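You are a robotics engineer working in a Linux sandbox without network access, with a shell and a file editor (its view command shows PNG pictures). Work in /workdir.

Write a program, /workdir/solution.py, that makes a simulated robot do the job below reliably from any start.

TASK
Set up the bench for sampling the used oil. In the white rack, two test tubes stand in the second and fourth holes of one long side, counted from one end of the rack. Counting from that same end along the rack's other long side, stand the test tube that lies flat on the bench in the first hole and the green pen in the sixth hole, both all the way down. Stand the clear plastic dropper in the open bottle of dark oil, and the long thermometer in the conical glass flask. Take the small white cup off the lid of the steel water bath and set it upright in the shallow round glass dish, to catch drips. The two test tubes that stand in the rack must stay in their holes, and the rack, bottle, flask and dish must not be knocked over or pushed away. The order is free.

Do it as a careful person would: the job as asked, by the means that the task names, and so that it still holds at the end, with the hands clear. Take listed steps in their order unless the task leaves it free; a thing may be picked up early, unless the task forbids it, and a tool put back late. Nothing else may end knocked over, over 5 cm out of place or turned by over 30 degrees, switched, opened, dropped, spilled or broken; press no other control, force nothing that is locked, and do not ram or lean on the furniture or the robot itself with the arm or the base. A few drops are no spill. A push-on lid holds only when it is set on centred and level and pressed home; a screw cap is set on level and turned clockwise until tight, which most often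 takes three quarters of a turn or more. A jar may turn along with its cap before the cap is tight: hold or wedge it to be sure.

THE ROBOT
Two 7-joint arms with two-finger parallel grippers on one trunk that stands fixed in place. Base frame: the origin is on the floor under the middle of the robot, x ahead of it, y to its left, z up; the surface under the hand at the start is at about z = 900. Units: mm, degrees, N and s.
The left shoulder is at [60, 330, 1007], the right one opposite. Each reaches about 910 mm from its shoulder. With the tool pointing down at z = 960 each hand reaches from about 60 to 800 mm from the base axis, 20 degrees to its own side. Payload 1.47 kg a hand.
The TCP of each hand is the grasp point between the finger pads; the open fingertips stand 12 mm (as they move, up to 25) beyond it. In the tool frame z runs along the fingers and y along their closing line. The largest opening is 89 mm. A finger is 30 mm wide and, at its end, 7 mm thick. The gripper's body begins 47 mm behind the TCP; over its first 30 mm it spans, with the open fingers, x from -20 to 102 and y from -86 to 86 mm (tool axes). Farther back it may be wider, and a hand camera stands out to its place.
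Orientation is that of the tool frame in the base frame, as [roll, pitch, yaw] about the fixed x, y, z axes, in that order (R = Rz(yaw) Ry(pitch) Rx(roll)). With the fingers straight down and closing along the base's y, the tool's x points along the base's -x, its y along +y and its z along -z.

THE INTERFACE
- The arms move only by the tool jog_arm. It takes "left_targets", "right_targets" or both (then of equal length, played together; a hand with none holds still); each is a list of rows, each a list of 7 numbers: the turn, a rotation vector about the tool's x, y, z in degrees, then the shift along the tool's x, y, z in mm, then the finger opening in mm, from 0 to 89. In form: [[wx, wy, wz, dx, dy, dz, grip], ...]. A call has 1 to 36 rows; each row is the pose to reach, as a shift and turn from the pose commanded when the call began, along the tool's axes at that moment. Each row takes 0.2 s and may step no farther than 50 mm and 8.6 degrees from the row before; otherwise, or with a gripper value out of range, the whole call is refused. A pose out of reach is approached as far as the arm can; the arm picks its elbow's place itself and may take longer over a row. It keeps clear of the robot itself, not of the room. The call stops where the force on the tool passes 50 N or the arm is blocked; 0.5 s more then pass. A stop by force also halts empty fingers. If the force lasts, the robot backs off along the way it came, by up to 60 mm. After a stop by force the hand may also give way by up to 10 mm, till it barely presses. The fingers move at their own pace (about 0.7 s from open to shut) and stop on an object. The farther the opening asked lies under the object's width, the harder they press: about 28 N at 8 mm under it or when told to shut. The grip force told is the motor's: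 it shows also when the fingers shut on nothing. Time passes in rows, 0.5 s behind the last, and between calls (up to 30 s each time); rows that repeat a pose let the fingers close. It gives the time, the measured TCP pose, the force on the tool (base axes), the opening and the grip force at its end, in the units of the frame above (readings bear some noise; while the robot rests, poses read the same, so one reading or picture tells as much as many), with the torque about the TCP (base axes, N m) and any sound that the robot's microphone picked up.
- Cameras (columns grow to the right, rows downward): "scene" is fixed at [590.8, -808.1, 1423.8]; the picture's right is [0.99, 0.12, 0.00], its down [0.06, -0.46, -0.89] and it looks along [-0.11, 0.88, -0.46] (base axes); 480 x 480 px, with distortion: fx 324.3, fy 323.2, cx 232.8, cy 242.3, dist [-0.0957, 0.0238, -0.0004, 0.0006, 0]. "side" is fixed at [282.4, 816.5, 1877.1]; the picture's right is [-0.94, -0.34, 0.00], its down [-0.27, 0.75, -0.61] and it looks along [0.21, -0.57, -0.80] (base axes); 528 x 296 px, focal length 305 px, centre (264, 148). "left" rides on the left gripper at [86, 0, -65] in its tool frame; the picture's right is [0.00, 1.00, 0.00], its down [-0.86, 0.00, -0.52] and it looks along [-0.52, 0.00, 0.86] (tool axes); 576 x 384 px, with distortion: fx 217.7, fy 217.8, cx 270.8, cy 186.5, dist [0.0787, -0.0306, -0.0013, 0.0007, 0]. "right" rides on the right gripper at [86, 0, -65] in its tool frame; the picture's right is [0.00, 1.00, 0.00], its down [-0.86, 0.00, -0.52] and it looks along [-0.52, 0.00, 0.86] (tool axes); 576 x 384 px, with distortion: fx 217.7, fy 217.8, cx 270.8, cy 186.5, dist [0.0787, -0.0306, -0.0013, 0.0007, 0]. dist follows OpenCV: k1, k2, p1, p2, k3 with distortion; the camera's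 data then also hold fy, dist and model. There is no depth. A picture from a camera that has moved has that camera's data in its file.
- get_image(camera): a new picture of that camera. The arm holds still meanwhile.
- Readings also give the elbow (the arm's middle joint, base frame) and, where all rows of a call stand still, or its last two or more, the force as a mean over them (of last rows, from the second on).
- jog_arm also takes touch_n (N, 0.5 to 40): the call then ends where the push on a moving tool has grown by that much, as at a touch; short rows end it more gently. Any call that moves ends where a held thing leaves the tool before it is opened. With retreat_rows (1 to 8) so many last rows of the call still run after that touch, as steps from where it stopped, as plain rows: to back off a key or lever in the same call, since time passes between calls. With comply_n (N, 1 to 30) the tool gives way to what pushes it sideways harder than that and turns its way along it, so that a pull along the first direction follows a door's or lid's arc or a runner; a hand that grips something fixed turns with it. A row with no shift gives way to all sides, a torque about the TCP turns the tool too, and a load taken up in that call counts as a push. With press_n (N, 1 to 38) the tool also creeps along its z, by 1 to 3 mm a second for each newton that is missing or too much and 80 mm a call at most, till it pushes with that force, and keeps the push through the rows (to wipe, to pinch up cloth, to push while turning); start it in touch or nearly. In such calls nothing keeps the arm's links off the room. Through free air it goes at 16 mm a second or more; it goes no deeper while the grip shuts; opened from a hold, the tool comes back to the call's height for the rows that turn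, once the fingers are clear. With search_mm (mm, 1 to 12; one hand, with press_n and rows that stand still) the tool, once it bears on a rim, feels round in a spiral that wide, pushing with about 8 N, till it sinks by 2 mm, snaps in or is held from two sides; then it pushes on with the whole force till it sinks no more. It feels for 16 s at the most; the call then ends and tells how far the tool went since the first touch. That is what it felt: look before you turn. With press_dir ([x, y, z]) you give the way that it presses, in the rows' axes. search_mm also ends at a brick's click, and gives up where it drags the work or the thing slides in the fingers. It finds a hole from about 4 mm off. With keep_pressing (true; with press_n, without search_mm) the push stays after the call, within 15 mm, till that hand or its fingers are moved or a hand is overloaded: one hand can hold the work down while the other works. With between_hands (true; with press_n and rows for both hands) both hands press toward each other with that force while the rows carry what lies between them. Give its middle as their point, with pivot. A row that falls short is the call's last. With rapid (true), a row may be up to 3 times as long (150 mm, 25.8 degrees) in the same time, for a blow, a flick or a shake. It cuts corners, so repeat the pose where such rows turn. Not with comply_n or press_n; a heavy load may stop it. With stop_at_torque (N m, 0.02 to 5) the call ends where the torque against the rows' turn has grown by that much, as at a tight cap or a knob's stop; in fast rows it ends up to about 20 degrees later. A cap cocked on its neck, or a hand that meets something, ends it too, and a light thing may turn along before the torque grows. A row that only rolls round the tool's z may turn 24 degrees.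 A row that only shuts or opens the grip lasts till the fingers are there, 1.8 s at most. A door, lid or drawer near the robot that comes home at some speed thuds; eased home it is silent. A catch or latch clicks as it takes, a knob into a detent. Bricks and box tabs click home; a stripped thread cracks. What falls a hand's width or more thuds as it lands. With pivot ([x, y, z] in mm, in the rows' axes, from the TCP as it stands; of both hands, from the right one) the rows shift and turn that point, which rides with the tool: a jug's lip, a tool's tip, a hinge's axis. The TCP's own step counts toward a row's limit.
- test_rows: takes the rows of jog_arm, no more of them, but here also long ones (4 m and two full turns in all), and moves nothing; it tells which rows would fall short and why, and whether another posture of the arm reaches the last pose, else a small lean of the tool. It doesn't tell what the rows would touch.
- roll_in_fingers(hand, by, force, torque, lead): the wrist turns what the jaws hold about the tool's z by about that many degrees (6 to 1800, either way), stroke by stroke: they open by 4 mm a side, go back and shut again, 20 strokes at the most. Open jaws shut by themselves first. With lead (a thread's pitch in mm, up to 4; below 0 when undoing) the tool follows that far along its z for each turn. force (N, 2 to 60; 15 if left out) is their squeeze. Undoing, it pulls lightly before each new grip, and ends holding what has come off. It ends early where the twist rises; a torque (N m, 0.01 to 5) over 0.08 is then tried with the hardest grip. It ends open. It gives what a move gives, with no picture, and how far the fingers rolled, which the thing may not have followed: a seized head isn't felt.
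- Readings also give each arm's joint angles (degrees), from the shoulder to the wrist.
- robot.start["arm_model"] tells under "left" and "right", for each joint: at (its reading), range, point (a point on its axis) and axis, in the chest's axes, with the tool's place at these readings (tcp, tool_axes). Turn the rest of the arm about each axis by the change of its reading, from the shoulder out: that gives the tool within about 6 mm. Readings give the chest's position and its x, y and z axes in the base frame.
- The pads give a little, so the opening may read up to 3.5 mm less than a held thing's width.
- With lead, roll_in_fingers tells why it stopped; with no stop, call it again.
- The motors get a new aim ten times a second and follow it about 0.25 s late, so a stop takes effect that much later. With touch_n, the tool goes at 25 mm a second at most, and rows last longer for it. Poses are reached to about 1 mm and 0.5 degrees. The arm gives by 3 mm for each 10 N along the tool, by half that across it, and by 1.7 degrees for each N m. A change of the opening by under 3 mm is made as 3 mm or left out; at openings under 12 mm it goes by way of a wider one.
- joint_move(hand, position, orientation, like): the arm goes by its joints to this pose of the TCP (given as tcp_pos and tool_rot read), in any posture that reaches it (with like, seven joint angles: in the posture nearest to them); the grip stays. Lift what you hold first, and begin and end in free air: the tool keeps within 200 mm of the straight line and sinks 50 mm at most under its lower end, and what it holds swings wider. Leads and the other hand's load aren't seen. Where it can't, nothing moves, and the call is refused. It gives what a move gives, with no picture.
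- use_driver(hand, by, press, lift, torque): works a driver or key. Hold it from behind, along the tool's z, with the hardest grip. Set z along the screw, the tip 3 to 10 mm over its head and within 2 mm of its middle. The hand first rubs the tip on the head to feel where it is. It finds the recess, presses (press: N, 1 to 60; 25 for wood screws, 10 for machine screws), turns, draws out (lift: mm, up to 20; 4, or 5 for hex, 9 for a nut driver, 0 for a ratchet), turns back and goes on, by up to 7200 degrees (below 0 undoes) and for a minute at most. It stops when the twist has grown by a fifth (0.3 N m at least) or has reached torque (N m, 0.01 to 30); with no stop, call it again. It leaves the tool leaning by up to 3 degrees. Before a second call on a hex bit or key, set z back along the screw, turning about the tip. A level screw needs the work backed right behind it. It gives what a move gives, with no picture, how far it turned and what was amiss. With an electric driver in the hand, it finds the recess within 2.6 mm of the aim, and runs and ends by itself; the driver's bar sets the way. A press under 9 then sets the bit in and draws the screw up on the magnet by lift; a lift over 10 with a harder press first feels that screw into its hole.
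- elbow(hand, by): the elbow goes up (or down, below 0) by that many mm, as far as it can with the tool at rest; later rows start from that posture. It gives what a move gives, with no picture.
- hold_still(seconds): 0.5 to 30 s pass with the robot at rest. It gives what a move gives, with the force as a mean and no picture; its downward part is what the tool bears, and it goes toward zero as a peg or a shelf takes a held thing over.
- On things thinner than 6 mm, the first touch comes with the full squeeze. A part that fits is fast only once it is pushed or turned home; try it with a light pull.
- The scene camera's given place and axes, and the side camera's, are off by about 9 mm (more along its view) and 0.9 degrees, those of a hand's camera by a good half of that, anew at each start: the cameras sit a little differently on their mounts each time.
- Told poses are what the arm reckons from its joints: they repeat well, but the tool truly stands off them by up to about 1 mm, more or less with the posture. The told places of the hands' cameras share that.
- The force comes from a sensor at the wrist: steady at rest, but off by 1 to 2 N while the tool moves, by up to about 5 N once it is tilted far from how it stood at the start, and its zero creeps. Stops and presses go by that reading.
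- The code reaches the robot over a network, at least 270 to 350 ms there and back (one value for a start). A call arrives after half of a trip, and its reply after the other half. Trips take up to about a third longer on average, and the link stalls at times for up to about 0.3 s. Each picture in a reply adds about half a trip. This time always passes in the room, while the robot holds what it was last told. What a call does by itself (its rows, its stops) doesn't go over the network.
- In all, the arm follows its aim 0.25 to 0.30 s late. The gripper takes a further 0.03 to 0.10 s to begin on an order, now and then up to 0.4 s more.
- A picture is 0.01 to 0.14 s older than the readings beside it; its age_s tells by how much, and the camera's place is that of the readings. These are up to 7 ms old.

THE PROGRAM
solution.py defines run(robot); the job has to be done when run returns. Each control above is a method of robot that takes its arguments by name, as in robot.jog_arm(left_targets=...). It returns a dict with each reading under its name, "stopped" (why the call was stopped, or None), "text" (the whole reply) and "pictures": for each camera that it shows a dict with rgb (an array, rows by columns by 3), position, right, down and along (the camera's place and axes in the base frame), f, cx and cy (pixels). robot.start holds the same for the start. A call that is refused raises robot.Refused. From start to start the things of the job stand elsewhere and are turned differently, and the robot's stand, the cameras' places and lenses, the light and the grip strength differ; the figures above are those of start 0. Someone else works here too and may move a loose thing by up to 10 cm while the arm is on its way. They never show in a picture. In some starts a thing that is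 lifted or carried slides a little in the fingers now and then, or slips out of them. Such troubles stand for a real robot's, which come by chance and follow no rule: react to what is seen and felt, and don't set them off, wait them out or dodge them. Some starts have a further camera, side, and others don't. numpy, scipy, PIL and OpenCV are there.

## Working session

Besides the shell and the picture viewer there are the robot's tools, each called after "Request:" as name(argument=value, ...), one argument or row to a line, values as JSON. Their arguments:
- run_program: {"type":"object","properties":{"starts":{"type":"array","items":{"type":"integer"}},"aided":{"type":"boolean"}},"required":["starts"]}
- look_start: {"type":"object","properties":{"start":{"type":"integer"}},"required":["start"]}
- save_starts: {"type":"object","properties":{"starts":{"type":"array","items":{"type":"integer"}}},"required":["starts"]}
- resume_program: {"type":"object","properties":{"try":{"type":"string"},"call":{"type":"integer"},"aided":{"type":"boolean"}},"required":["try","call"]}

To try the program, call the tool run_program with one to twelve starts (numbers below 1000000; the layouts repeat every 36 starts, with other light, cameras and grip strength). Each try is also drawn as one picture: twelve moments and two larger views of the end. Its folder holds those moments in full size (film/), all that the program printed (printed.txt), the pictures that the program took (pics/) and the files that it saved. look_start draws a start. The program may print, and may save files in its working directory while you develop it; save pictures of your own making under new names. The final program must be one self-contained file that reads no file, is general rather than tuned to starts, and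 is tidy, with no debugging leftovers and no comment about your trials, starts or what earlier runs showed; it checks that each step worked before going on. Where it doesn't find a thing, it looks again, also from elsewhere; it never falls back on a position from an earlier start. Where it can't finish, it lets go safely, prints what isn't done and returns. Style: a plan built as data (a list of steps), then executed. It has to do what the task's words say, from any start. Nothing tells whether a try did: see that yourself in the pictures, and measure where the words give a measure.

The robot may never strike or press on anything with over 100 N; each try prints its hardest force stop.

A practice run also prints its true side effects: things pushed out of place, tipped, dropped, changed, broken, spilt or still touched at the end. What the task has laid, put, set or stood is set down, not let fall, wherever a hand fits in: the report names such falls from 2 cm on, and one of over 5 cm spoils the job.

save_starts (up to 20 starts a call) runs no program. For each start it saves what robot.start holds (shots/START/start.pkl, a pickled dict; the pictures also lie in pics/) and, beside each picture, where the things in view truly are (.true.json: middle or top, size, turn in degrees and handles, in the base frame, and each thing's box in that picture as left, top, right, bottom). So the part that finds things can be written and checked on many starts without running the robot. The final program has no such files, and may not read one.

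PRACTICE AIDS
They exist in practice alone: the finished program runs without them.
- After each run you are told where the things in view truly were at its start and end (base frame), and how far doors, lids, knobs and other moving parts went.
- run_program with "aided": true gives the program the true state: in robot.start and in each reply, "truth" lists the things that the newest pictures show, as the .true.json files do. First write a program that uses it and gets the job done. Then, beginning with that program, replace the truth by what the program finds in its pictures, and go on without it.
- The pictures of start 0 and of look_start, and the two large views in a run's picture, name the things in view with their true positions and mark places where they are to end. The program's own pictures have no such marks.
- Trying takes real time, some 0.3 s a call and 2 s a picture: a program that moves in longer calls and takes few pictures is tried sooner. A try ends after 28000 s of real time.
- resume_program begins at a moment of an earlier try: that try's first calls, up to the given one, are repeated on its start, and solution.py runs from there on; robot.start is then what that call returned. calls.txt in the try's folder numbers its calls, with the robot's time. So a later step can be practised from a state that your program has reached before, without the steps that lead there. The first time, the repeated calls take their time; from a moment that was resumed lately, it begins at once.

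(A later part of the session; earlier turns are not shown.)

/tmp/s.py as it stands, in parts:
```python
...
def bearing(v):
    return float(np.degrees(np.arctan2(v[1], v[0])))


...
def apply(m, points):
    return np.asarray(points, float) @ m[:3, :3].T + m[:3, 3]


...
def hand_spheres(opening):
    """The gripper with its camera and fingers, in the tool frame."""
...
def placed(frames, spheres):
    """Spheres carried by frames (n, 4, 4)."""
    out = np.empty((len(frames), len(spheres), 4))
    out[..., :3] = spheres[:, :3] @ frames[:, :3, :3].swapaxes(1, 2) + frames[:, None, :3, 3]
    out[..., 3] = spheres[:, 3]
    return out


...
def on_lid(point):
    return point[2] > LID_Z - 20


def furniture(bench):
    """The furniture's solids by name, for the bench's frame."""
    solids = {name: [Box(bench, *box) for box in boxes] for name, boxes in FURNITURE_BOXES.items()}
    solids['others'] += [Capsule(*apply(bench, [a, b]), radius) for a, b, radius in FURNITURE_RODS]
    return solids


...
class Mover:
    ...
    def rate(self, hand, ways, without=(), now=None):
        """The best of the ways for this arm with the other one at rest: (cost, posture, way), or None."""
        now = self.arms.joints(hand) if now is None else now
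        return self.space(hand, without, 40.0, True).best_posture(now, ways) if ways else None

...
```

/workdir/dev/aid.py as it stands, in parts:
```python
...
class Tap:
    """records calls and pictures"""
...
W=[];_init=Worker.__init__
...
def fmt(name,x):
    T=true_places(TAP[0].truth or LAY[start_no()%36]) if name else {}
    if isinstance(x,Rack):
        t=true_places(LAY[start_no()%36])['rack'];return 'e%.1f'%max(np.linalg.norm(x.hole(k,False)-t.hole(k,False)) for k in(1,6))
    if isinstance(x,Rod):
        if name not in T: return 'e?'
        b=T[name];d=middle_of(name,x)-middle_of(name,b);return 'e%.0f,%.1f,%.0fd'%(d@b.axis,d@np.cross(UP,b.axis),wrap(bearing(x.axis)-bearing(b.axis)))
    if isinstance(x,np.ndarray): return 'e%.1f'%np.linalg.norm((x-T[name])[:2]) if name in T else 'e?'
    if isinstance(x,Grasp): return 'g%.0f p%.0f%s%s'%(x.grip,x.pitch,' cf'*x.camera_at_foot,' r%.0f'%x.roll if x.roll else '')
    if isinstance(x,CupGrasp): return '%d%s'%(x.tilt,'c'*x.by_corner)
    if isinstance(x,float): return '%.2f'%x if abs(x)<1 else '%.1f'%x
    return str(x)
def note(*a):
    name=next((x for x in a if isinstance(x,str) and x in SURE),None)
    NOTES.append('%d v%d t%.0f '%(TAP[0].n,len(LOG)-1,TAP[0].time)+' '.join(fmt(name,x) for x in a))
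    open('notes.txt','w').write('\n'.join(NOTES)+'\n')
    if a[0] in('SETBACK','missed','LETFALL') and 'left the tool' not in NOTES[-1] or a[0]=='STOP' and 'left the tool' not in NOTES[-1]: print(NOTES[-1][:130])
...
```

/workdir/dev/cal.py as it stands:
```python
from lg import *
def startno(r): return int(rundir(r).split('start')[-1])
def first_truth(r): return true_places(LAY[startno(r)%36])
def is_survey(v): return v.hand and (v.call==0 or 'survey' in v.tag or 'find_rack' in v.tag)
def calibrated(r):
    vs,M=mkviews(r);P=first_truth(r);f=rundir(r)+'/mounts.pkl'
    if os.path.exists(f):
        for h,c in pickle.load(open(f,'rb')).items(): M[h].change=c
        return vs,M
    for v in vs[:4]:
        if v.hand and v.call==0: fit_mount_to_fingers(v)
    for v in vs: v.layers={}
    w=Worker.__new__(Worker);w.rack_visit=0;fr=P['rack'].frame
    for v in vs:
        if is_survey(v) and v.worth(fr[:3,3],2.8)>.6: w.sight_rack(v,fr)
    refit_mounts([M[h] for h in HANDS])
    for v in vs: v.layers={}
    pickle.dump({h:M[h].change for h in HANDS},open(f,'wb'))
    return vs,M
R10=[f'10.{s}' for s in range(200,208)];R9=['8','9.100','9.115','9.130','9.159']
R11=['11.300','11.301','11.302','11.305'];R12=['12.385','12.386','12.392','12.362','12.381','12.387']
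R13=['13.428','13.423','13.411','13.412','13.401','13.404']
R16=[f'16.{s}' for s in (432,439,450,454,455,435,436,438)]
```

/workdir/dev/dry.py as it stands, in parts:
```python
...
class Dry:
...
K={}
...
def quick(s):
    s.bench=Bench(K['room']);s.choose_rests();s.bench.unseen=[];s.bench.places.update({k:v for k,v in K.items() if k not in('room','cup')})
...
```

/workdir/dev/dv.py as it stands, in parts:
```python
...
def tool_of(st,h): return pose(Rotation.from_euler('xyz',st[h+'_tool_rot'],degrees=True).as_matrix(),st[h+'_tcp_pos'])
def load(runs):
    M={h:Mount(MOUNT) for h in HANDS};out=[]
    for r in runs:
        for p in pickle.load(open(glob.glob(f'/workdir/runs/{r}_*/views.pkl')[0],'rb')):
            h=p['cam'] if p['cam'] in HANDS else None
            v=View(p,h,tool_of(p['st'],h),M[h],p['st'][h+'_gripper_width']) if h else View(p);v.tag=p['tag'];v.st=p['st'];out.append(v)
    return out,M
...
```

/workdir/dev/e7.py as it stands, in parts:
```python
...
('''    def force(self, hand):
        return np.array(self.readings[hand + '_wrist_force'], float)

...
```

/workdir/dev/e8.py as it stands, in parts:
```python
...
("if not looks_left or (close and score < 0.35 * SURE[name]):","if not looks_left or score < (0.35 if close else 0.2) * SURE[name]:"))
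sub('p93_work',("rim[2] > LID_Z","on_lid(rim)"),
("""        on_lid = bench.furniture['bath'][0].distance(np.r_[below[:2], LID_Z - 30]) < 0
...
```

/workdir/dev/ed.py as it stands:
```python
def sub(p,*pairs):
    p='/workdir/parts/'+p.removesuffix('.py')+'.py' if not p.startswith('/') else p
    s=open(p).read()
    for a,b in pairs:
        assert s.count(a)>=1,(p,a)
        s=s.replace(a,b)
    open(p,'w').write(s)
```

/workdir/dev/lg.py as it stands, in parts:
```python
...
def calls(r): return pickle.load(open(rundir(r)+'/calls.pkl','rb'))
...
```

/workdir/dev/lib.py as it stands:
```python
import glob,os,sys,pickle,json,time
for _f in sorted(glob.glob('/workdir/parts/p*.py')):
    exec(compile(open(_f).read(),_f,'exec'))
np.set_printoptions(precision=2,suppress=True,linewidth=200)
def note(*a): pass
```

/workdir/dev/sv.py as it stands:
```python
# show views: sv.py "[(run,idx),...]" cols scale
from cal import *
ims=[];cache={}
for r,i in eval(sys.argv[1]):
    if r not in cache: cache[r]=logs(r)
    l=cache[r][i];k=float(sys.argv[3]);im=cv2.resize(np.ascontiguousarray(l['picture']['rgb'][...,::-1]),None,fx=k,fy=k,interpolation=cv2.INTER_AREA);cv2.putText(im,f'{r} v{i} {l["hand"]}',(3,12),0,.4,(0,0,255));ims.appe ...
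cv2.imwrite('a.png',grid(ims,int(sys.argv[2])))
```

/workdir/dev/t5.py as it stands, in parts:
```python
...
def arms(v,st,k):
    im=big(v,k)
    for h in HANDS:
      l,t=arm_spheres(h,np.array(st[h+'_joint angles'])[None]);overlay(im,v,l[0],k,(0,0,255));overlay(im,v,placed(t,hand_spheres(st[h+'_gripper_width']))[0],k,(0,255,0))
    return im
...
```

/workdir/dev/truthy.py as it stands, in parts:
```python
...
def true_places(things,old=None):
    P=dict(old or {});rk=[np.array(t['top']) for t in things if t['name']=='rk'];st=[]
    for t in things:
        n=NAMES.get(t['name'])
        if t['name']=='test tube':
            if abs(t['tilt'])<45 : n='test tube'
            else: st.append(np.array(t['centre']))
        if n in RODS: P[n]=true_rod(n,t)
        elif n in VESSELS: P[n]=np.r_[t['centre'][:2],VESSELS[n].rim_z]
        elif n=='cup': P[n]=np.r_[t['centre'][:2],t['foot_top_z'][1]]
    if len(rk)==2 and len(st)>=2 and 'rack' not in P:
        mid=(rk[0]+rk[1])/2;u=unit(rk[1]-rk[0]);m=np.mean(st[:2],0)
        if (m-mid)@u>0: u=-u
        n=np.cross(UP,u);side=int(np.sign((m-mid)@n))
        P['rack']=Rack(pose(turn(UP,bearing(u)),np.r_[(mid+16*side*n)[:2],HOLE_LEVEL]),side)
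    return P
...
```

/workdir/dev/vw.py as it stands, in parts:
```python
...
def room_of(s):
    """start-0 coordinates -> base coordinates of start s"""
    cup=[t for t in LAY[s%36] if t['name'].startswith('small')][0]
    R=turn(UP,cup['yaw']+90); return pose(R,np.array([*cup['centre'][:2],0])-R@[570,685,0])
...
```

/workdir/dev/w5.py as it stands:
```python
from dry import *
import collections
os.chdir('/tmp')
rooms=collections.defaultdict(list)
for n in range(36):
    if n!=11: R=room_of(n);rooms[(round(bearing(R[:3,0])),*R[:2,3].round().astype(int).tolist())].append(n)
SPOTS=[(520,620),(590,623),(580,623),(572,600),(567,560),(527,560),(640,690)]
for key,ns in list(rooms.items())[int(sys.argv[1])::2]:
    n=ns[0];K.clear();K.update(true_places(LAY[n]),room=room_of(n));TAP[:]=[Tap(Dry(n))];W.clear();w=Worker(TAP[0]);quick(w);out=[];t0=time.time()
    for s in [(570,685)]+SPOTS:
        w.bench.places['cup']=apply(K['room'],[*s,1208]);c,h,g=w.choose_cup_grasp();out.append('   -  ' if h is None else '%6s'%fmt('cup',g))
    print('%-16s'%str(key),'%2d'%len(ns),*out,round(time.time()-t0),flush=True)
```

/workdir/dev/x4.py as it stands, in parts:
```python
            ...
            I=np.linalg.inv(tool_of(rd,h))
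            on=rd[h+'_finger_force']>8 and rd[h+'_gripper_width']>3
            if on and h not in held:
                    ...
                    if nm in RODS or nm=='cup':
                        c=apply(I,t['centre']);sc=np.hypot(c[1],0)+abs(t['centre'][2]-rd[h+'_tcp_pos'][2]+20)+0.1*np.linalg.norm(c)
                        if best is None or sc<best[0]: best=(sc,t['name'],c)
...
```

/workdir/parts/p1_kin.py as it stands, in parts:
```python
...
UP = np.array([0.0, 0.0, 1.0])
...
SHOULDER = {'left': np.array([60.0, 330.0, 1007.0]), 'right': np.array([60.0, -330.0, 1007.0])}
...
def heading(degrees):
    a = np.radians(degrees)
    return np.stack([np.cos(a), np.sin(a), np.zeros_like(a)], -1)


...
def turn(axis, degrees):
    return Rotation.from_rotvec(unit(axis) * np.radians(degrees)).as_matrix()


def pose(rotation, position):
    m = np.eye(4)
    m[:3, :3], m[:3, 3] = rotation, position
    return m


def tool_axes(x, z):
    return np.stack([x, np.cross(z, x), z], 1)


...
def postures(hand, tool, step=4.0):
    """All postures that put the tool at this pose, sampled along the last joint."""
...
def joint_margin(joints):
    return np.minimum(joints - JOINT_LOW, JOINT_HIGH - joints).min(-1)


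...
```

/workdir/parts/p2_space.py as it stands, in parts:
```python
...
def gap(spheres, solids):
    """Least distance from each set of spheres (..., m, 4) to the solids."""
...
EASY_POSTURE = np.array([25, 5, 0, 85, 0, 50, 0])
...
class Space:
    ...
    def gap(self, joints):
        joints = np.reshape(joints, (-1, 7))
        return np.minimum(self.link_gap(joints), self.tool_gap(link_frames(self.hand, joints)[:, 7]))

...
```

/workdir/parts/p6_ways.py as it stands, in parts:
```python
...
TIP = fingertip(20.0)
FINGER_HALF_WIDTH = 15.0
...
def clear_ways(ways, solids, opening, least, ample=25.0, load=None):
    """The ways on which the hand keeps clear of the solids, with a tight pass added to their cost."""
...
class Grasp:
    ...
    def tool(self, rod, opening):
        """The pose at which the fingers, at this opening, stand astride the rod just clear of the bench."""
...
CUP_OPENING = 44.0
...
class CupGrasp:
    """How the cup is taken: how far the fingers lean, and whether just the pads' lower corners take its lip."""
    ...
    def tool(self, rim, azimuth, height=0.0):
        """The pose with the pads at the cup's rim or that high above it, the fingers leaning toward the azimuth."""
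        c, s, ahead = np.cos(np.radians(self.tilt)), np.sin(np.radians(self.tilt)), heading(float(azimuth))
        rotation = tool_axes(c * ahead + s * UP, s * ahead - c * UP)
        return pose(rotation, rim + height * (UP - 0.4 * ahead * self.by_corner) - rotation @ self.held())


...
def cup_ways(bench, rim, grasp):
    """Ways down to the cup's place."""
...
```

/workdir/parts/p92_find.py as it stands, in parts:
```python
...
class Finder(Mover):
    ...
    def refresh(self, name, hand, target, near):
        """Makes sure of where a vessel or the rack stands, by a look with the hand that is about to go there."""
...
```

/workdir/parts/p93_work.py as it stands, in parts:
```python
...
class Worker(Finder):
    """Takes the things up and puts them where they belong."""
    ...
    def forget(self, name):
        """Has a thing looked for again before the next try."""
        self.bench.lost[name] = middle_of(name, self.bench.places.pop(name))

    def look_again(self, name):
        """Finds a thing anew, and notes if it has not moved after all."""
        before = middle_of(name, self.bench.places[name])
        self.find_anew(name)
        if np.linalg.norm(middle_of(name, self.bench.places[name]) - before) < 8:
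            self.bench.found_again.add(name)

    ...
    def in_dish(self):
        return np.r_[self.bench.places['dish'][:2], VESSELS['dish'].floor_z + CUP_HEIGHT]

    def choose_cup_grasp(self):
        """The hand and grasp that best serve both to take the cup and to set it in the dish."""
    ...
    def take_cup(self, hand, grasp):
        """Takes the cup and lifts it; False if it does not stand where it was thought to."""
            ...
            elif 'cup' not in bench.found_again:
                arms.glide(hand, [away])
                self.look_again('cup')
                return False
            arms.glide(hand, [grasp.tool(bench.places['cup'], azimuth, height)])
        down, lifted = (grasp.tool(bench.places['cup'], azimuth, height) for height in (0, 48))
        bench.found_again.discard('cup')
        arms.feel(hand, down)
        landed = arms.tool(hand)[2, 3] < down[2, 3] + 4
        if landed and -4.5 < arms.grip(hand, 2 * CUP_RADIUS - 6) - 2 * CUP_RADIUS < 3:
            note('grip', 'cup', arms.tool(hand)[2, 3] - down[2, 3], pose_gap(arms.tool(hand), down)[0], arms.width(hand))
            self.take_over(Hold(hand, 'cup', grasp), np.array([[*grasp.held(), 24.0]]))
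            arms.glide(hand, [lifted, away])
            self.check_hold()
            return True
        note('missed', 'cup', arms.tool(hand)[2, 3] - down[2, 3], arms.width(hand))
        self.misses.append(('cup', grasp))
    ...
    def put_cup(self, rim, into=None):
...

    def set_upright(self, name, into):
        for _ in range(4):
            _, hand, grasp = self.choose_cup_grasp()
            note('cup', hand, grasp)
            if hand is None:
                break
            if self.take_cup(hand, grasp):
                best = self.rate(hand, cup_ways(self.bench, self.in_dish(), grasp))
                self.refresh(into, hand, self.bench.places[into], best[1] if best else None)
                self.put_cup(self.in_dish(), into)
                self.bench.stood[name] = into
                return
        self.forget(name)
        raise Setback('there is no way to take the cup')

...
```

```bash
cd /workdir/dev && cat > x6.py <<'E'
from cal import *
for r in ('18.464','13.428','12.386'):
    C=calls(r);R=room_of(int(r.split('.')[1])%36);F=furniture(R)
    for i,(n,k,rd,T,dt) in enumerate(C):
        if n=='jog_arm' and 'time' in rd:
            key=[x for x in k if x.endswith('targets')][0];h=key.split('_')[0]
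            if len(k[key])==1 and abs(k[key][0][6]-24)<.1 and rd[h+'_tcp_pos'][2]>1190:
                for j in (i-2,i-1,i,i+1):
                    rd=C[j][2];tool=tool_of(rd,h);S=placed(tool[None],hand_spheres(float(round(rd[h+'_gripper_width']))))
                    cup=[t for t in C[j][3] if NAMES.get(t['name'])=='cup'][0]
                    g=[float(gap(S,[s])[0]) for s in F['bath']+F['others'][5:9]]
                    print(r,j+1,apply(np.linalg.inv(R),tool[:3,3]).round(1),'az',round(bearing(tool[:3,2])-bearing(R[:3,0])),np.round(g,1),'cup in tool',(apply(np.linalg.inv(tool),np.r_[cup['centre'][:2],cup['foot_top_z'][1]])-[0,0,TIP]).round(1),rd[h+'_wrist_force'],rd[h+'_moment'])
                    if j==i-1: print('   ',rd['text'][:300].replace('\n',' '))
E
python x6.py; grep -h "cup " ../runs/013_start428/notes.txt ../runs/012_start386/notes.txt | cut -c1-80
```

```text
18.464 253 [ 560.2  662.7 1249.8] az 63 [ 34.5 381.5  26.   25.8  12.4] cup in tool [-29.2  -1.6  13.2] [-0.6, 1.7, 2.1] [-0.2, 0.23, -0.24]
18.464 254 [ 564.2  669.4 1228.4] az 63 [ 14.3 374.7  14.2  14.2   0.8] cup in tool [-12.3  -1.9  -2.1] [-0.4, 1.9, 2.2] [-0.2, 0.21, -0.25]
    time: 539.4 left_tcp_pos: [196.7, 566.8, 1262.8] left_tool_rot: [175.4, -2.3, 123.2] left_wrist_force: [0.3, -0.3, -0.4] left_moment: [0.06, 0.06, 0.0] left_gripper_width: 88.7 left_finger_force: 0.1 left_joint angles: [-58.5, -30.2, -0.8, 95.1, -0.5, 109.9, 63.7] left_elbow: [5.8, 243.0, 1287.2] ri
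18.464 255 [ 564.2  669.4 1228.6] az 63 [ 14.5 377.2   8.8   8.8   0.7] cup in tool [-11.5  -1.9  -2.4] [-0.1, 1.7, 1.7] [-0.17, 0.16, -0.22]
18.464 256 [ 542.7  626.  1304.1] az 63 [ 89.8 420.6  64.1  55.5  55.5] cup in tool [-9.1 -0.2 -3.1] [-0.5, 1.9, 1.8] [-0.19, 0.18, -0.26]
13.428 163 [ 557.8  662.7 1250.2] az 60 [ 35.7 380.8  28.1  26.3  19.7] cup in tool [-28.9  -0.7  14.6] [0.5, -1.1, -1.7] [0.13, -0.18, 0.16]
13.428 164 [ 561.8  671.  1228.8] az 60 [ 14.5 372.6  17.9  14.8   3.5] cup in tool [-12.7  -0.8  -2. ] [-0.3, -0.3, -0.3] [0.06, -0.09, 0.05]
    time: 365.2 left_tcp_pos: [196.1, 565.1, 1262.4] left_tool_rot: [175.6, -2.4, 122.1] left_wrist_force: [-0.3, -0.2, 0.0] left_moment: [0.04, -0.04, -0.01] left_gripper_width: 88.8 left_finger_force: 0.1 left_joint angles: [-58.6, -30.3, -0.6, 95.2, -0.4, 110.1, 62.6] left_elbow: [5.9, 243.1, 1286.0]
13.428 165 [ 561.9  671.  1229.3] az 60 [ 14.6 375.4  12.1  11.3   3.8] cup in tool [-12.3  -1.   -2.3] [0.2, -0.3, -0.7] [0.08, -0.13, 0.06]
13.428 166 [ 538.1  629.4 1302.1] az 60 [ 87.8 417.1  62.7  53.8  53.4] cup in tool [-12.4  -0.8  -3. ] [0.7, -0.6, -1.6] [0.1, -0.14, 0.09]
12.386 126 [ 558.2  665.7 1249.2] az 61 [ 39.1 378.   28.7  26.9  21.9] cup in tool [-25.9   0.9  13.9] [-0.5, -1.0, -0.4] [0.12, -0.09, 0.1]
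12.386 127 [ 563.4  675.1 1223.1] az 61 [ 12.9 368.5  17.8  10.2   3.2] cup in tool [-7.7  0.9 -7.7] [0.0, -0.9, -1.3] [0.14, -0.16, 0.11]
    time: 304.2 left_tcp_pos: [197.9, 567.0, 1262.5] left_tool_rot: [179.7, -4.8, 63.5] left_wrist_force: [-0.4, 0.0, 0.1] left_moment: [0.0, -0.06, 0.0] left_gripper_width: 88.7 left_finger_force: 0.1 left_joint angles: [-61.5, -29.9, 0.9, 94.9, 0.5, 110.1, 3.0] left_elbow: [13.0, 241.1, 1286.9] right_
12.386 128 [ 563.4  674.9 1224.1] az 61 [ 13.4 371.5  11.7  11.1   4.1] cup in tool [-8.  -0.5 -8.2] [0.0, -1.1, -1.0] [0.14, -0.15, 0.13]
12.386 129 [ 541.4  629.6 1305.3] az 61 [ 94.6 416.8  64.2  56.   55.8] cup in tool [-8.4  0.1 -8.6] [-0.5, -1.4, -0.1] [0.12, -0.03, 0.15]
155 v43 t347 cup e0.5 0.54 1.0
155 v43 t347 cup right 67
159 v44 t358 stands cup e1.6 0.35
161 v45 t360 stands cup e1.5 0.42
164 v45 t368 grip cup 4.4 4.5 29.2
172 v47 t384 left to go cup 2.8
176 v48 t391 in place cup 0.60
120 v38 t290 cup e3.5 0.59 1.0
120 v38 t290 cup right 62
123 v39 t298 stands cup e1.2 0.66
125 v40 t300 stands cup e1.0 0.71
137 v42 t323 left to go cup -0.31
141 v43 t329 in place cup 0.63
```

```bash
cd /workdir/dev && python sv.py "[('18.464',48),('18.464',49),('18.464',50)]" 3 0.8
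```

```text
(no output)
```

View /workdir/dev/a.png

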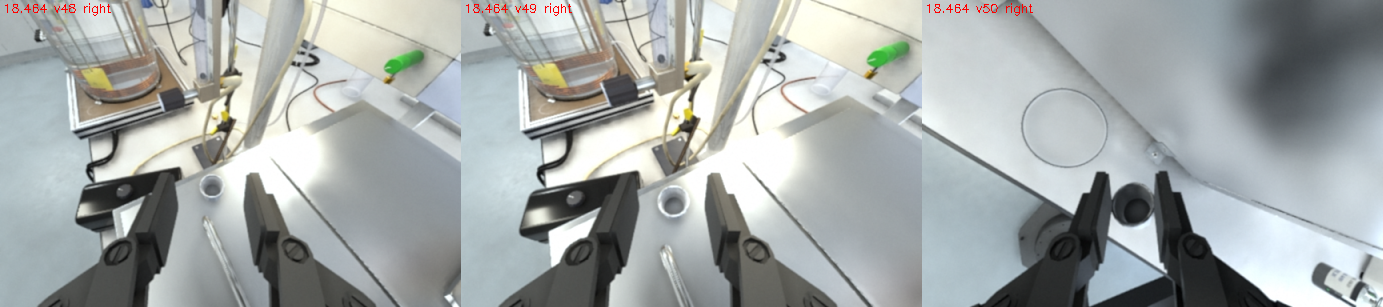

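```bash
cd /workdir/dev && sed -n 62,255p ../parts/p2_space.py | grep -n "class Space" -A110 | cut -d- -f2- | sed -n 1,112p; sed -n 1,60p dry.py
```

```text
63:class Space:
    """The room as one arm meets it, with a given opening and load."""

    def __init__(self, hand, solids, other_arm, opening, load=None):
        self.hand, self.solids, self.other_arm = hand, list(solids) + TRUNK, other_arm
        self.tool = hand_spheres(opening)
        if load is not None:
            self.tool = np.concatenate([self.tool, load])

    def tool_gap(self, tools):
        return gap(placed(np.reshape(tools, (-1, 4, 4)), self.tool), self.solids)

    def link_gap(self, joints):
        links, tools = arm_spheres(self.hand, np.reshape(joints, (-1, 7)))
        tool = placed(tools, self.tool)
        moving = links[:, BASE_COLUMN:]
        own = mutual_gap(np.concatenate([links[:, BEYOND_ELBOW:], tool], 1), links[:, :NEAR_SHOULDER])
        own = np.minimum(own, mutual_gap(tool, links[:, NEAR_SHOULDER:BEYOND_ELBOW]))
        other = mutual_gap(np.concatenate([moving, tool], 1), self.other_arm)
        return np.minimum(gap(moving, self.solids), np.minimum(own + 10, other - 15))

    def gap(self, joints):
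        joints = np.reshape(joints, (-1, 7))
        return np.minimum(self.link_gap(joints), self.tool_gap(link_frames(self.hand, joints)[:, 7]))

    def route(self, start, goal, rng, wary_of=()):
        """Postures to pass on the way to the goal (grown from both ends, then shortened), or None.

        It keeps clear of all that is known, and out of the solids in wary_of as far as its ends allow."""
        ends = np.array([start, goal])

        def room(joints):
            links, tools = arm_spheres(self.hand, joints)
            whole = np.concatenate([links[:, NEAR_SHOULDER:], placed(tools, self.tool)], 1)
            return np.stack([self.gap(joints), gap(whole, wary_of) + ROUTE_ROOM], 1)

        end_room = room(ends) - [4, 12]

        def free(a, b):
            way = np.linspace(a, b, 2 + int(sweep(b - a) / 30))
            for part in (way[2::6], way):
                needed = np.minimum((end_room + 0.06 * sweep(part[:, None] - ends)[..., None]).min(1), ROUTE_ROOM)
                if len(part) and (room(part) < needed).any():
                    return False
            return True

        def grow(tree, aim, longest):
            nodes, parents = tree
            near = int(np.argmin(sweep(np.array(nodes) - aim)))
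            step = aim - nodes[near]
            new = nodes[near] + step * min(1.0, longest / max(sweep(step), 1e-6))
            if not free(nodes[near], new):
                return None
            nodes.append(new)
            parents.append(near)
            return new

        def branch(tree):
            nodes, parents = tree
            chain, i = [], len(nodes) - 1
            while i >= 0:
                chain.append(nodes[i])
                i = parents[i]
            return chain

        def shorten(way):
            for _ in range(3):
                way = [p for a, b in zip(way, way[1:]) for p in (a, (a + b) / 2)] + [way[-1]]
                short, i = [way[0]], 0
                while i < len(way) - 1:
                    i = next((j for j in range(len(way) - 1, i + 1, -1) if free(way[i], way[j])), i + 1)
                    short.append(way[i])
                way = short
            return way

        if free(start, goal):
            return [goal]
        trees = [([start], [-1]), ([goal], [-1])]
        for k in range(300 if wary_of else 1200):
            slack = 35 + k / 8
            aim = rng.uniform(np.maximum(ends.min(0) - slack, JOINT_LOW + 6), np.minimum(ends.max(0) + slack, JOINT_HIGH - 6))
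            new = grow(trees[k % 2], aim, rng.uniform(200, 700))
            if new is not None and grow(trees[1 - k % 2], new, 1e9) is not None:
                return shorten(branch(trees[0])[::-1] + branch(trees[1])[1:])[1:]
        return None

    def best_posture(self, now, ways, shunned=()):
        """Of ways (cost, corners, ...) the cheapest that the arm can track: (cost, first posture, way), or None."""
        best = None
        for way in sorted(ways, key=lambda w: w[0]):
            if best is not None and way[0] + 8 > best[0]:
                break
            corners = way[1]
            q = postures(self.hand, corners[0], 7.0)
            q = q[joint_margin(q) > 4]
            for bad in shunned:
                q = q[np.abs(q - bad).max(1) > 20]
            if not len(q):
                continue
            cost = way[0] + posture_cost(q, now)
            keep = np.argsort(cost)[:40]
            q, cost = q[keep], cost[keep]
            room, margin = self.link_gap(q), joint_margin(q)
            keep = np.argsort(cost + tightness(room, margin))[:14]
            keep = keep[room[keep] > LINK_ROOM]
            if not len(keep) or (best is not None and (cost + tightness(room, margin))[keep].min() > best[0]):
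                continue
            q, cost, room, margin = q[keep], cost[keep], room[keep], margin[keep]
            if len(corners) > 1:
                track, ok = follow(self.hand, q, along(corners, 40.0, 10.0)[1:])
                room = np.minimum(room, self.link_gap(track).reshape(len(q), -1).min(1))
# kinematic stand-in for the robot, with the truth for eyes, to check the planning
import re
from aid import *
import aid
class Dry:
    class Refused(Exception): pass
    def __init__(s,n):
        s.start=pickle.load(open(f'/workdir/shots/{n}/start.pkl','rb'));s.start['truth']=LAY[n];s.q={h:np.array(s.start[h+'_joint angles']) for h in HANDS};s.w={h:89 for h in HANDS};s.t=0;s.last={}
    def rd(s,st=None):
        r={'time':round(s.t),'stopped':st}
        for h in HANDS:
            T=link_frames(h,s.q[h])[7]
            with warnings.catch_warnings():
                warnings.simplefilter('ignore');e=Rotation.from_matrix(T[:3,:3]).as_euler('xyz',degrees=True)
            r.update({h+'_tcp_pos':T[:3,3],h+'_tool_rot':e,h+'_joint angles':s.q[h],h+'_gripper_width':s.w[h],h+'_wrist_force':[0,0,0]})
        return r
    def hold_still(s,seconds): return s.rd()
    def get_image(s,camera): return {'pictures':{camera:s.start['pictures'][camera]}}
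    def joint_move(s,hand,position,orientation,like): s.t+=1.3+np.abs(s.q[hand]-like).max()/45;s.q[hand]=np.array(like);return s.rd()
    def jog_arm(s,touch_n=None,**k):
        (key,rows),=k.items();h=key.split('_')[0];T=link_frames(h,s.q[h])[7];rows=np.array(rows)
        if touch_n and len(rows)>2: rows=rows[:-(1 if not(W[0].hold and W[0].hold.rod and len(rows)>20) else 7)]
        tr,ok=follow(h,[s.q[h]],[T@pose(Rotation.from_rotvec(r[:3],degrees=True).as_matrix(),r[3:6]) for r in rows]);s.q[h]=tr[0,-1];s.t+=.8+.2*len(rows)
        if not ok[0]: lib.note('follow not ok',str(s.q[h].round()))
        g=rows[-1,6];s.w[h]=29 if g==24 else g if g>12 else 13;return s.rd()
K={}
def search(s,name,views,centre=None,size=None):
    p=s.bench.places.get(name,K[name])
    if name=='cup' and centre is not None and np.linalg.norm((centre-p)[:2])>np.max(size)/2+5: return centre,0.,1.
    sees=max(float(v.worth(middle_of(name,p),3.6)*(v.sees(middle_of(name,p)))) for v in views)
    return p,.8*(sees>.3),1.
Worker.search=search
Worker.sight=lambda s,n,v,z:(s.bench.places[n],.8)
Worker.seen_lying=lambda s,v,n:s.bench.places[n]
Worker.sight_rack=lambda s,v,f:True
lib.search_ring=lambda *a:(None,.8);lib.standing_likeness=lambda *a:.8
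lib.fit_mount_to_fingers=lambda v:None;lib.refit_mounts=lambda m:{}
lib.search_rack=lambda *a:(K['rack'].frame,.8);lib.find_standing_tubes=lambda *a:(K['rack'],.8)
lib.find_bench=lambda *a:K['room']
def quick(s):
    s.bench=Bench(K['room']);s.choose_rests();s.bench.unseen=[];s.bench.places.update({k:v for k,v in K.items() if k not in('room','cup')})
if __name__=='__main__':
  os.makedirs(f'/tmp/dry{os.getpid()}',exist_ok=True);os.chdir(f'/tmp/dry{os.getpid()}')
  if 'q' in os.environ.get('M',''): Worker.get_bearings=quick
  if 'c' in os.environ.get('M',''): lib.PLAN[:]=[p for p in lib.PLAN if p.thing=='cup']
  for n in eval(sys.argv[1]):
    if n==11: continue
    K.clear();K.update(true_places(LAY[n]),room=room_of(n))
    aid.start_no=lambda:n;print('==',n,flush=True);run(Dry(n))
    print(' '.join('['+' '.join(x.split()[3:])+']' for x in NOTES if re.search(os.environ.get('G','grasp|shift|cup (l|r|N)|follow'),x)),NOTES[-1].split()[1:3],flush=True)
```

```bash
cd /workdir/dev && cat > x7.py <<'E'
from dry import *
os.chdir('/tmp')
for n in (26,32):
    K.clear();K.update(true_places(LAY[n]),room=room_of(n));TAP[:]=[Tap(Dry(n))];W.clear();w=Worker(TAP[0]);quick(w)
    rim=K['cup'];b=w.bench;b.places['cup']=rim
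    print(n,rim,apply(np.linalg.inv(K['room']),rim),np.linalg.norm(rim-SHOULDER['right']),w.choose_cup_grasp())
    solids=b.solids(('cup',));res=[]
    az0=bearing(rim-SHOULDER['right'])
    for (hx,hz) in ((0,10),(-5,8),(-5,5),(-8,5),(-10,3)):
      for roll in (0,-8,8,-15,15):
        best=None
        for tilt in range(56,82,2):
          for az in az0+np.arange(-15,16,3):
            c,s,ah=np.cos(np.radians(tilt)),np.sin(np.radians(tilt)),heading(float(az))
            Rm=turn(ah,roll)@tool_axes(c*ah+s*UP,s*ah-c*UP);T=pose(Rm,rim-Rm@np.array([hx,0,TIP-hz]))
            g=float(gap(placed(T[None],hand_spheres(44.)),solids)[0])
            if best and g<=best[0]: continue
            q=postures('right',T,7.0);q=q[joint_margin(q)>4]
            if len(q): best=(round(g,1),tilt,round(az-az0),int(q[:,3].max()))
        print('  ',(hx,hz),roll,best,end='')
      print()
E
python x7.py; grep -n "JOINT_LOW\s*=\|JOINT_HIGH\s*=\|def joint_margin" -A2 ../parts/p1_kin.py; python -c "
import pickle;s=pickle.load(open('/workdir/shots/0/start.pkl','rb'));print([j['range'] for j in s['arm_model']['right']['joints']] if 'joints' in s['arm_model']['right'] else s['arm_model']['right'].keys())"
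```

```text
26 [ 852.  -24. 1208.] [ 570.  685. 1208.] 872.5256443222744 (55.36718595256856, 'right', CupGrasp(tilt=62, by_corner=True))
   (0, 10) 0 (-2.0, 60, -3, 39)   (0, 10) -8 (0.4, 60, -9, 31)   (0, 10) 8 (-1.5, 58, -6, 31)   (0, 10) -15 (-1.0, 58, 0, 31)   (0, 10) 15 (-2.8, 58, -6, 36)
   (-5, 8) 0 (3.1, 60, -6, 33)   (-5, 8) -8 (5.1, 60, -6, 30)   (-5, 8) 8 (1.2, 60, -6, 37)   (-5, 8) -15 (4.1, 60, -3, 33)   (-5, 8) 15 (1.0, 58, -9, 31)
   (-5, 5) 0 (4.6, 60, -12, 29)   (-5, 5) -8 (6.7, 60, -6, 33)   (-5, 5) 8 (2.4, 60, -6, 39)   (-5, 5) -15 (5.5, 60, -3, 36)   (-5, 5) 15 (2.4, 58, -6, 33)
   (-8, 5) 0 (7.1, 60, -6, 32)   (-8, 5) -8 (8.2, 62, -12, 30)   (-8, 5) 8 (5.0, 60, -6, 36)   (-8, 5) -15 (8.0, 60, -3, 32)   (-8, 5) 15 (4.9, 58, -9, 29)
   (-10, 3) 0 (9.8, 60, -6, 30)   (-10, 3) -8 (10.9, 62, -12, 29)   (-10, 3) 8 (7.1, 60, -9, 34)   (-10, 3) -15 (10.7, 60, -3, 31)   (-10, 3) 15 (4.7, 60, -9, 39)
32 [ 887.  -60. 1208.] [ 570.  685. 1208.] 892.8773711994273 (89.6455393842234, 'right', CupGrasp(tilt=67, by_corner=True))
   (0, 10) 0 (-9.7, 66, 0, 35)   (0, 10) -8 (-6.6, 66, -6, 30)   (0, 10) 8 (-10.8, 66, 6, 30)   (0, 10) -15 (-3.9, 66, -6, 28)   (0, 10) 15 (-11.5, 66, 6, 28)
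   (-5, 8) 0 (-4.4, 66, 0, 30)   (-5, 8) -8 (-2.3, 66, -3, 28)   (-5, 8) 8 (-5.9, 66, 0, 31)   (-5, 8) -15 (-0.2, 68, -9, 28)   (-5, 8) 15 (-7.4, 66, 0, 32)
   (-5, 5) 0 (-3.1, 66, -6, 32)   (-5, 5) -8 (0.1, 66, -6, 29)   (-5, 5) 8 (-5.0, 66, 0, 35)   (-5, 5) -15 (1.6, 66, -3, 33)   (-5, 5) 15 (-6.3, 64, -6, 28)
   (-8, 5) 0 (-0.6, 66, 0, 30)   (-8, 5) -8 (1.3, 66, 0, 30)   (-8, 5) 8 (-2.2, 66, 0, 30)   (-8, 5) -15 (3.9, 68, -9, 28)   (-8, 5) 15 (-3.6, 66, 0, 32)
   (-10, 3) 0 (2.0, 66, 0, 30)   (-10, 3) -8 (4.0, 66, 0, 30)   (-10, 3) 8 (-0.5, 66, 0, 30)   (-10, 3) -15 (6.6, 68, -9, 28)   (-10, 3) 15 (-2.6, 66, 0, 31)
11:JOINT_LOW = np.array([-175, -116, -175, 24, -175, -95, -175.0])
12:JOINT_HIGH = np.array([175, 118, 175, 165, 175, 178, 175.0])
13-
14-
--
114:def joint_margin(joints):
115-    return np.minimum(joints - JOINT_LOW, JOINT_HIGH - joints).min(-1)
116-
dict_keys(['at', 'range', 'point', 'axis', 'slides', 'tcp', 'tool_axes'])
```

```bash
cd /workdir/dev && sed -n '/def best_posture/,$p' ../parts/p2_space.py | tail -22; grep -n "def posture_cost" -A8 ../parts/p*.py; grep -n "def tightness" -A5 ../parts/p*.py;  cat > x8.py <<'E'
from dry import *
os.chdir('/tmp')
for n in (32,):
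    K.clear();K.update(true_places(LAY[n]),room=room_of(n));TAP[:]=[Tap(Dry(n))];W.clear();w=Worker(TAP[0]);quick(w)
    rim=K['cup'];b=w.bench;b.places['cup']=rim;solids=b.solids(('cup',))
    for tilt in (64,65,66,67,68):
        g=CupGrasp(tilt,True);out=[]
        for way in cup_ways(b,rim,g):
            r=w.rate('right',[way],('cup',),EASY_POSTURE)
            if r: out.append('%d:g%.1f c%.0f'%(way[2],gap(placed(way[1][2][None],hand_spheres(44.)),solids)[0],r[0]))
        print(tilt,out)
E
python x8.py
```

```text
                room = np.minimum(room, self.link_gap(track).reshape(len(q), -1).min(1))
                margin = np.where(ok, np.minimum(margin, joint_margin(track).min(1)), -1.0)
            cost = np.where((room > LINK_ROOM) & (margin > 3), cost + tightness(room, margin), np.inf)
            if np.isfinite(cost.min()) and (best is None or cost.min() < best[0]):
                best = float(cost.min()), q[cost.argmin()], way
        return best


def sweep(change):
    """Roughly how far the hand moves for a change of the joints."""
    return (np.abs(change) * JOINT_SWEEP).sum(-1)


def posture_cost(joints, now):
    """Grows with the way from the present posture and with how contorted the arm is."""
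    contortion = np.maximum(np.abs(joints - EASY_POSTURE) - EASY_RANGE, 0).sum(-1)
    wrist_bent_back = np.maximum(10 - joints[..., 5], 0)
    return sweep(joints - now) / 200 + contortion / 12 + wrist_bent_back / 4


def tightness(room, margin):
    return 0.4 * np.maximum(65 - room, 0) + 0.6 * np.maximum(22 - margin, 0)
../parts/p2_space.py:247:def posture_cost(joints, now):
../parts/p2_space.py-248-    """Grows with the way from the present posture and with how contorted the arm is."""
../parts/p2_space.py-249-    contortion = np.maximum(np.abs(joints - EASY_POSTURE) - EASY_RANGE, 0).sum(-1)
../parts/p2_space.py-250-    wrist_bent_back = np.maximum(10 - joints[..., 5], 0)
../parts/p2_space.py-251-    return sweep(joints - now) / 200 + contortion / 12 + wrist_bent_back / 4
../parts/p2_space.py-252-
../parts/p2_space.py-253-
../parts/p2_space.py-254-def tightness(room, margin):
../parts/p2_space.py-255-    return 0.4 * np.maximum(65 - room, 0) + 0.6 * np.maximum(22 - margin, 0)
../parts/p2_space.py:254:def tightness(room, margin):
../parts/p2_space.py-255-    return 0.4 * np.maximum(65 - room, 0) + 0.6 * np.maximum(22 - margin, 0)
64 []
65 []
66 []
67 ['15:g0.5 c63', '18:g0.6 c63']
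68 ['9:g-0.9 c65', '12:g-0.7 c63', '15:g-0.8 c66']
```

```bash
cd /workdir/dev && python - <<'E'
from ed import sub
sub('p6_ways',
('''    """How the cup is taken: how far the fingers lean, and whether just the pads' lower corners take its lip."""
    tilt: float
    by_corner: bool = False

    def held(self):
        """The middle of the cup's rim, in the tool frame."""
        return np.array([-10.0, 0.0, TIP - 3.0] if self.by_corner else [0.0, 0.0, TIP - 10.0])
''','''    """How the cup is taken."""
    tilt: float                             # how far the fingers lean
    from_edge: float = FINGER_HALF_WIDTH    # how far its lip lies from the pads' lower edge
    from_tip: float = 10.0                  # and from their tips
    drift: float = 0.0                      # how far the hand moves ahead for each mm that it rises

    @property
    def firm(self):
        return self.from_edge == FINGER_HALF_WIDTH

    def held(self):
        """The middle of the cup's rim, in the tool frame."""
        return np.array([self.from_edge - FINGER_HALF_WIDTH, 0.0, TIP - self.from_tip])
'''),
("rim + height * (UP - 0.4 * ahead * self.by_corner)","rim + height * (UP + self.drift * ahead)"),
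('''# The grasps by the corners serve where no other does: behind the lid's handle, or at the end of the reach.
CUP_GRASPS = ([CupGrasp(tilt) for tilt in (0, 15, 30, -15, 45, -30, 58)],
              [CupGrasp(tilt, True) for tilt in (20, 30, 38, 45, 52, 58, 62, 64, 66, 67, 68)])
''','''# Grasps by the pads' corners serve where no firm one does: at the end of the reach, or close behind the lid's handle.
CUP_GRASPS = (
    [CupGrasp(tilt) for tilt in (0, 15, 30, -15, 45, -30, 58)],
    [CupGrasp(tilt, 5.0, 3.0, -0.4 * (tilt > 55)) for tilt in (20, 30, 38, 45, 52, 58, 62, 64, 66, 67, 68)],
    [CupGrasp(tilt, 0.0, 6.0, 0.25) for tilt in (15, 20, 25, 30, 35, 40, 46)],
)
'''),
("range(0, 360, 3 if grasp.by_corner else 15)","range(0, 360, 15 if grasp.firm else 3)"),
('''    ground = bench.furniture[floor[0]]
    ways = [way for way in ways if gap(placed(way[1][2][None], hand_spheres(CUP_OPENING)), ground) > 0]
    least = -2.5 if grasp.tilt > 60 and on_lid(rim) else 1.5 if grasp.by_corner else 3.0
    return clear_ways(ways, bench.solids(('cup', *floor)), CUP_OPENING, least, 15.0)
''','''    ground, solids = bench.furniture[floor[0]], bench.solids(('cup', *floor))
    rising = np.c_[np.outer(range(0, 49, 6), UP) + rim - 10 * UP, np.full(9, CUP_RADIUS)]
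    ways = [way for way in ways if gap(placed(way[1][2][None], hand_spheres(CUP_OPENING)), ground) > 0]
    least = 3.0 if grasp.firm else -2.5 if grasp.tilt > 60 and on_lid(rim) else 1.0
    return clear_ways(ways, solids, CUP_OPENING, least, 15.0)
'''))
E
sed -n '/^def cup_ways/,/^def view_pose/p' ../parts/p6_ways.py
```

```text
def cup_ways(bench, rim, grasp):
    """Ways down to the cup's place."""
    ways, floor = [], ('bath',) if on_lid(rim) else ('bench', 'dish')
    for azimuth in range(0, 360, 15 if grasp.firm else 3):
        down, lifted = grasp.tool(rim, azimuth), grasp.tool(rim, azimuth, 48.0)
        away = shifted(lifted, max(CARRY_Z - rim[2] - 20, 20) * UP - 30 * down[:3, 2])
        ways.append((abs(grasp.tilt) / 8 + 1.5 * max(grasp.tilt - 60, 0), [away, lifted, down], azimuth))
    ground, solids = bench.furniture[floor[0]], bench.solids(('cup', *floor))
    rising = np.c_[np.outer(range(0, 49, 6), UP) + rim - 10 * UP, np.full(9, CUP_RADIUS)]
    ways = [way for way in ways if gap(placed(way[1][2][None], hand_spheres(CUP_OPENING)), ground) > 0]
    least = 3.0 if grasp.firm else -2.5 if grasp.tilt > 60 and on_lid(rim) else 1.0
    return clear_ways(ways, solids, CUP_OPENING, least, 15.0)


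def view_pose(mount, target, distance, azimuth, lean, aside=0.0):
```

```bash
cd /workdir/dev && python - <<'E'
from ed import sub
sub('p6_ways',
('''    ground, solids = bench.furniture[floor[0]], bench.solids(('cup', *floor))
    rising = np.c_[np.outer(range(0, 49, 6), UP) + rim - 10 * UP, np.full(9, CUP_RADIUS)]
''','''    ground, cup = bench.furniture[floor[0]], np.array([[*grasp.held(), CUP_RADIUS - 3]])
'''),
("    return clear_ways(ways, solids, CUP_OPENING, least, 15.0)\n","    return clear_ways(ways, bench.solids(('cup', *floor)), CUP_OPENING, least, 15.0, cup)\n"))
sub('p93_work',
("bench.places[name]) - before) < 8:","bench.places[name]) - before) < 20:"),
("landed = arms.tool(hand)[2, 3] < down[2, 3] + 4","landed = arms.tool(hand)[2, 3] < down[2, 3] + 7"),
('''    def set_upright(self, name, into):
        for _ in range(4):
            _, hand, grasp = self.choose_cup_grasp()
            note('cup', hand, grasp)
            if hand is None:
                break
            if self.take_cup(hand, grasp):
                best = self.rate(hand, cup_ways(self.bench, self.in_dish(), grasp))
                self.refresh(into, hand, self.bench.places[into], best[1] if best else None)
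                self.put_cup(self.in_dish(), into)
                self.bench.stood[name] = into
                return
        self.forget(name)
''','''    def choose_lid_place(self, hand, grasp):
        """A place before the lid's handle to which this grasp can bring the cup for a firm one, or None."""
        rated = []
        for rim in apply(self.bench.frame, [[497, y, LID_Z + CUP_HEIGHT] for y in (620, 560, 500, 440)]):
            steps = [self.rate(hand, cup_ways(self.bench, rim, g), ('cup',)) for g in (grasp, CupGrasp(45))]
            rated += [(steps[0][0] + steps[1][0], rim)] if all(steps) else []
        return min(rated, key=lambda option: option[0], default=(np.inf, None))[1]

    def set_upright(self, name, into):
        """Takes the cup and sets it in the dish; one that is hard to reach is first brought nearer on the lid."""
        bench, shifted_already = self.bench, False
        for _ in range(6):
            _, hand, grasp = self.choose_cup_grasp()
            note('cup', hand, grasp)
            if hand is None:
                break
            to_shift = not grasp.firm and not shifted_already and on_lid(bench.places[name])
            nearer = self.choose_lid_place(hand, grasp) if to_shift else None
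            if not self.take_cup(hand, grasp):
                continue
            if nearer is not None:
                self.put_cup(nearer)
                shifted_already = True
                continue
            best = self.rate(hand, cup_ways(bench, self.in_dish(), grasp))
            self.refresh(into, hand, bench.places[into], best[1] if best else None)
            self.put_cup(self.in_dish(), into)
            bench.stood[name] = into
            return
        self.forget(name)
'''))
sub('/workdir/dev/aid.py',("return '%d%s'%(x.tilt,'c'*x.by_corner)","return '%d%s'%(x.tilt,{15:'',5:'c',0:'e'}[x.from_edge])"))
E
sed -i 's/^SPOTS=.*/SPOTS=[(520,620),(590,623),(580,623),(572,600),(564,613),(558,600),(527,560),(640,690)]/' w5.py; (python w5.py 0 > o1.txt 2>&1 & python w5.py 1 > o2.txt 2>&1; wait); cat o1.txt o2.txt; M=qc python dry.py "[26,32]"
```

```text
Still running in the background as job /tmp/bash_jobs.1000/4ba7c7b41747 (pid 8945).
```

```bash
cat /tmp/bash_jobs.1000/4ba7c7b41747/stdout /tmp/bash_jobs.1000/4ba7c7b41747/stderr | cut -c1-200
```

```text
(0, 0, 0)         1     45     30     30    38c    30c    30e    -      58c     45 62
(0, 50, -50)      6     45     30     30    38c    30c    -      -      58c     45 58
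(0, 50, 0)        4     45    -30    38c    38c    40e    -      -      58c     45 70
(0, -1, -50)      2    -30     30     30    30c    30c    30e    -      58c     45 65
(45, 141, -71)    1    -30    -15    -15    -15    20c    30e    -      58c    -30 74
(0, 50, -100)     1     45     30     30    30c    30c    30e    -      58c     45 57
(0, 49, -350)     1    -30     30     30    30c    30c    30e    -      58c     45 68
(0, -1, -100)     1    -30    -30    -30    38c    46e    -      -      58c     45 72
(0, 100, -50)     2     45     45    45c    38c    40e    -      -      58c    52c 106
(-45, 0, -141)    1    67c    62c    62c    -      -      -      -      62c    -   91
(0, 0, -50)       3    -30     45    -30    38c    30c    -      -      58c     45 60
(0, 0, -100)      4    -30    -30    -30    30c    30c    25e    -      58c     45 59
(0, 99, -50)      1     45     30    45c    38c    40e    -      -      58c    52c 72
(0, 49, -100)     1     45     45     30    38c    30c    30e    -      58c     45 73
(45, 70, 0)       1     45    -30    -30    30c    30c    30e    -      58c     45 121
(0, -100, 100)    1     45     30     30    30c    30c    30e    -      58c     45 72
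(0, 49, 0)        1     45     30    38c    38c    40e    -      -      58c     45 100
(-45, -35, -105)  1    62c     58    62c    -      -      -      -      58c    -   82
(0, 49, -50)      1     45     30     30    38c    30c    -      -      58c     45 51
(0, -50, 150)     1     45     58    38c    45c    40e    -      -      58c     45 79
== 26
real 23 in calls 0
[cup right 62c] [cup right 30] ['v11', 't90']
== 32
real 17 in calls 0
[cup right 67c] [cup right 45] ['v11', 't82']
```

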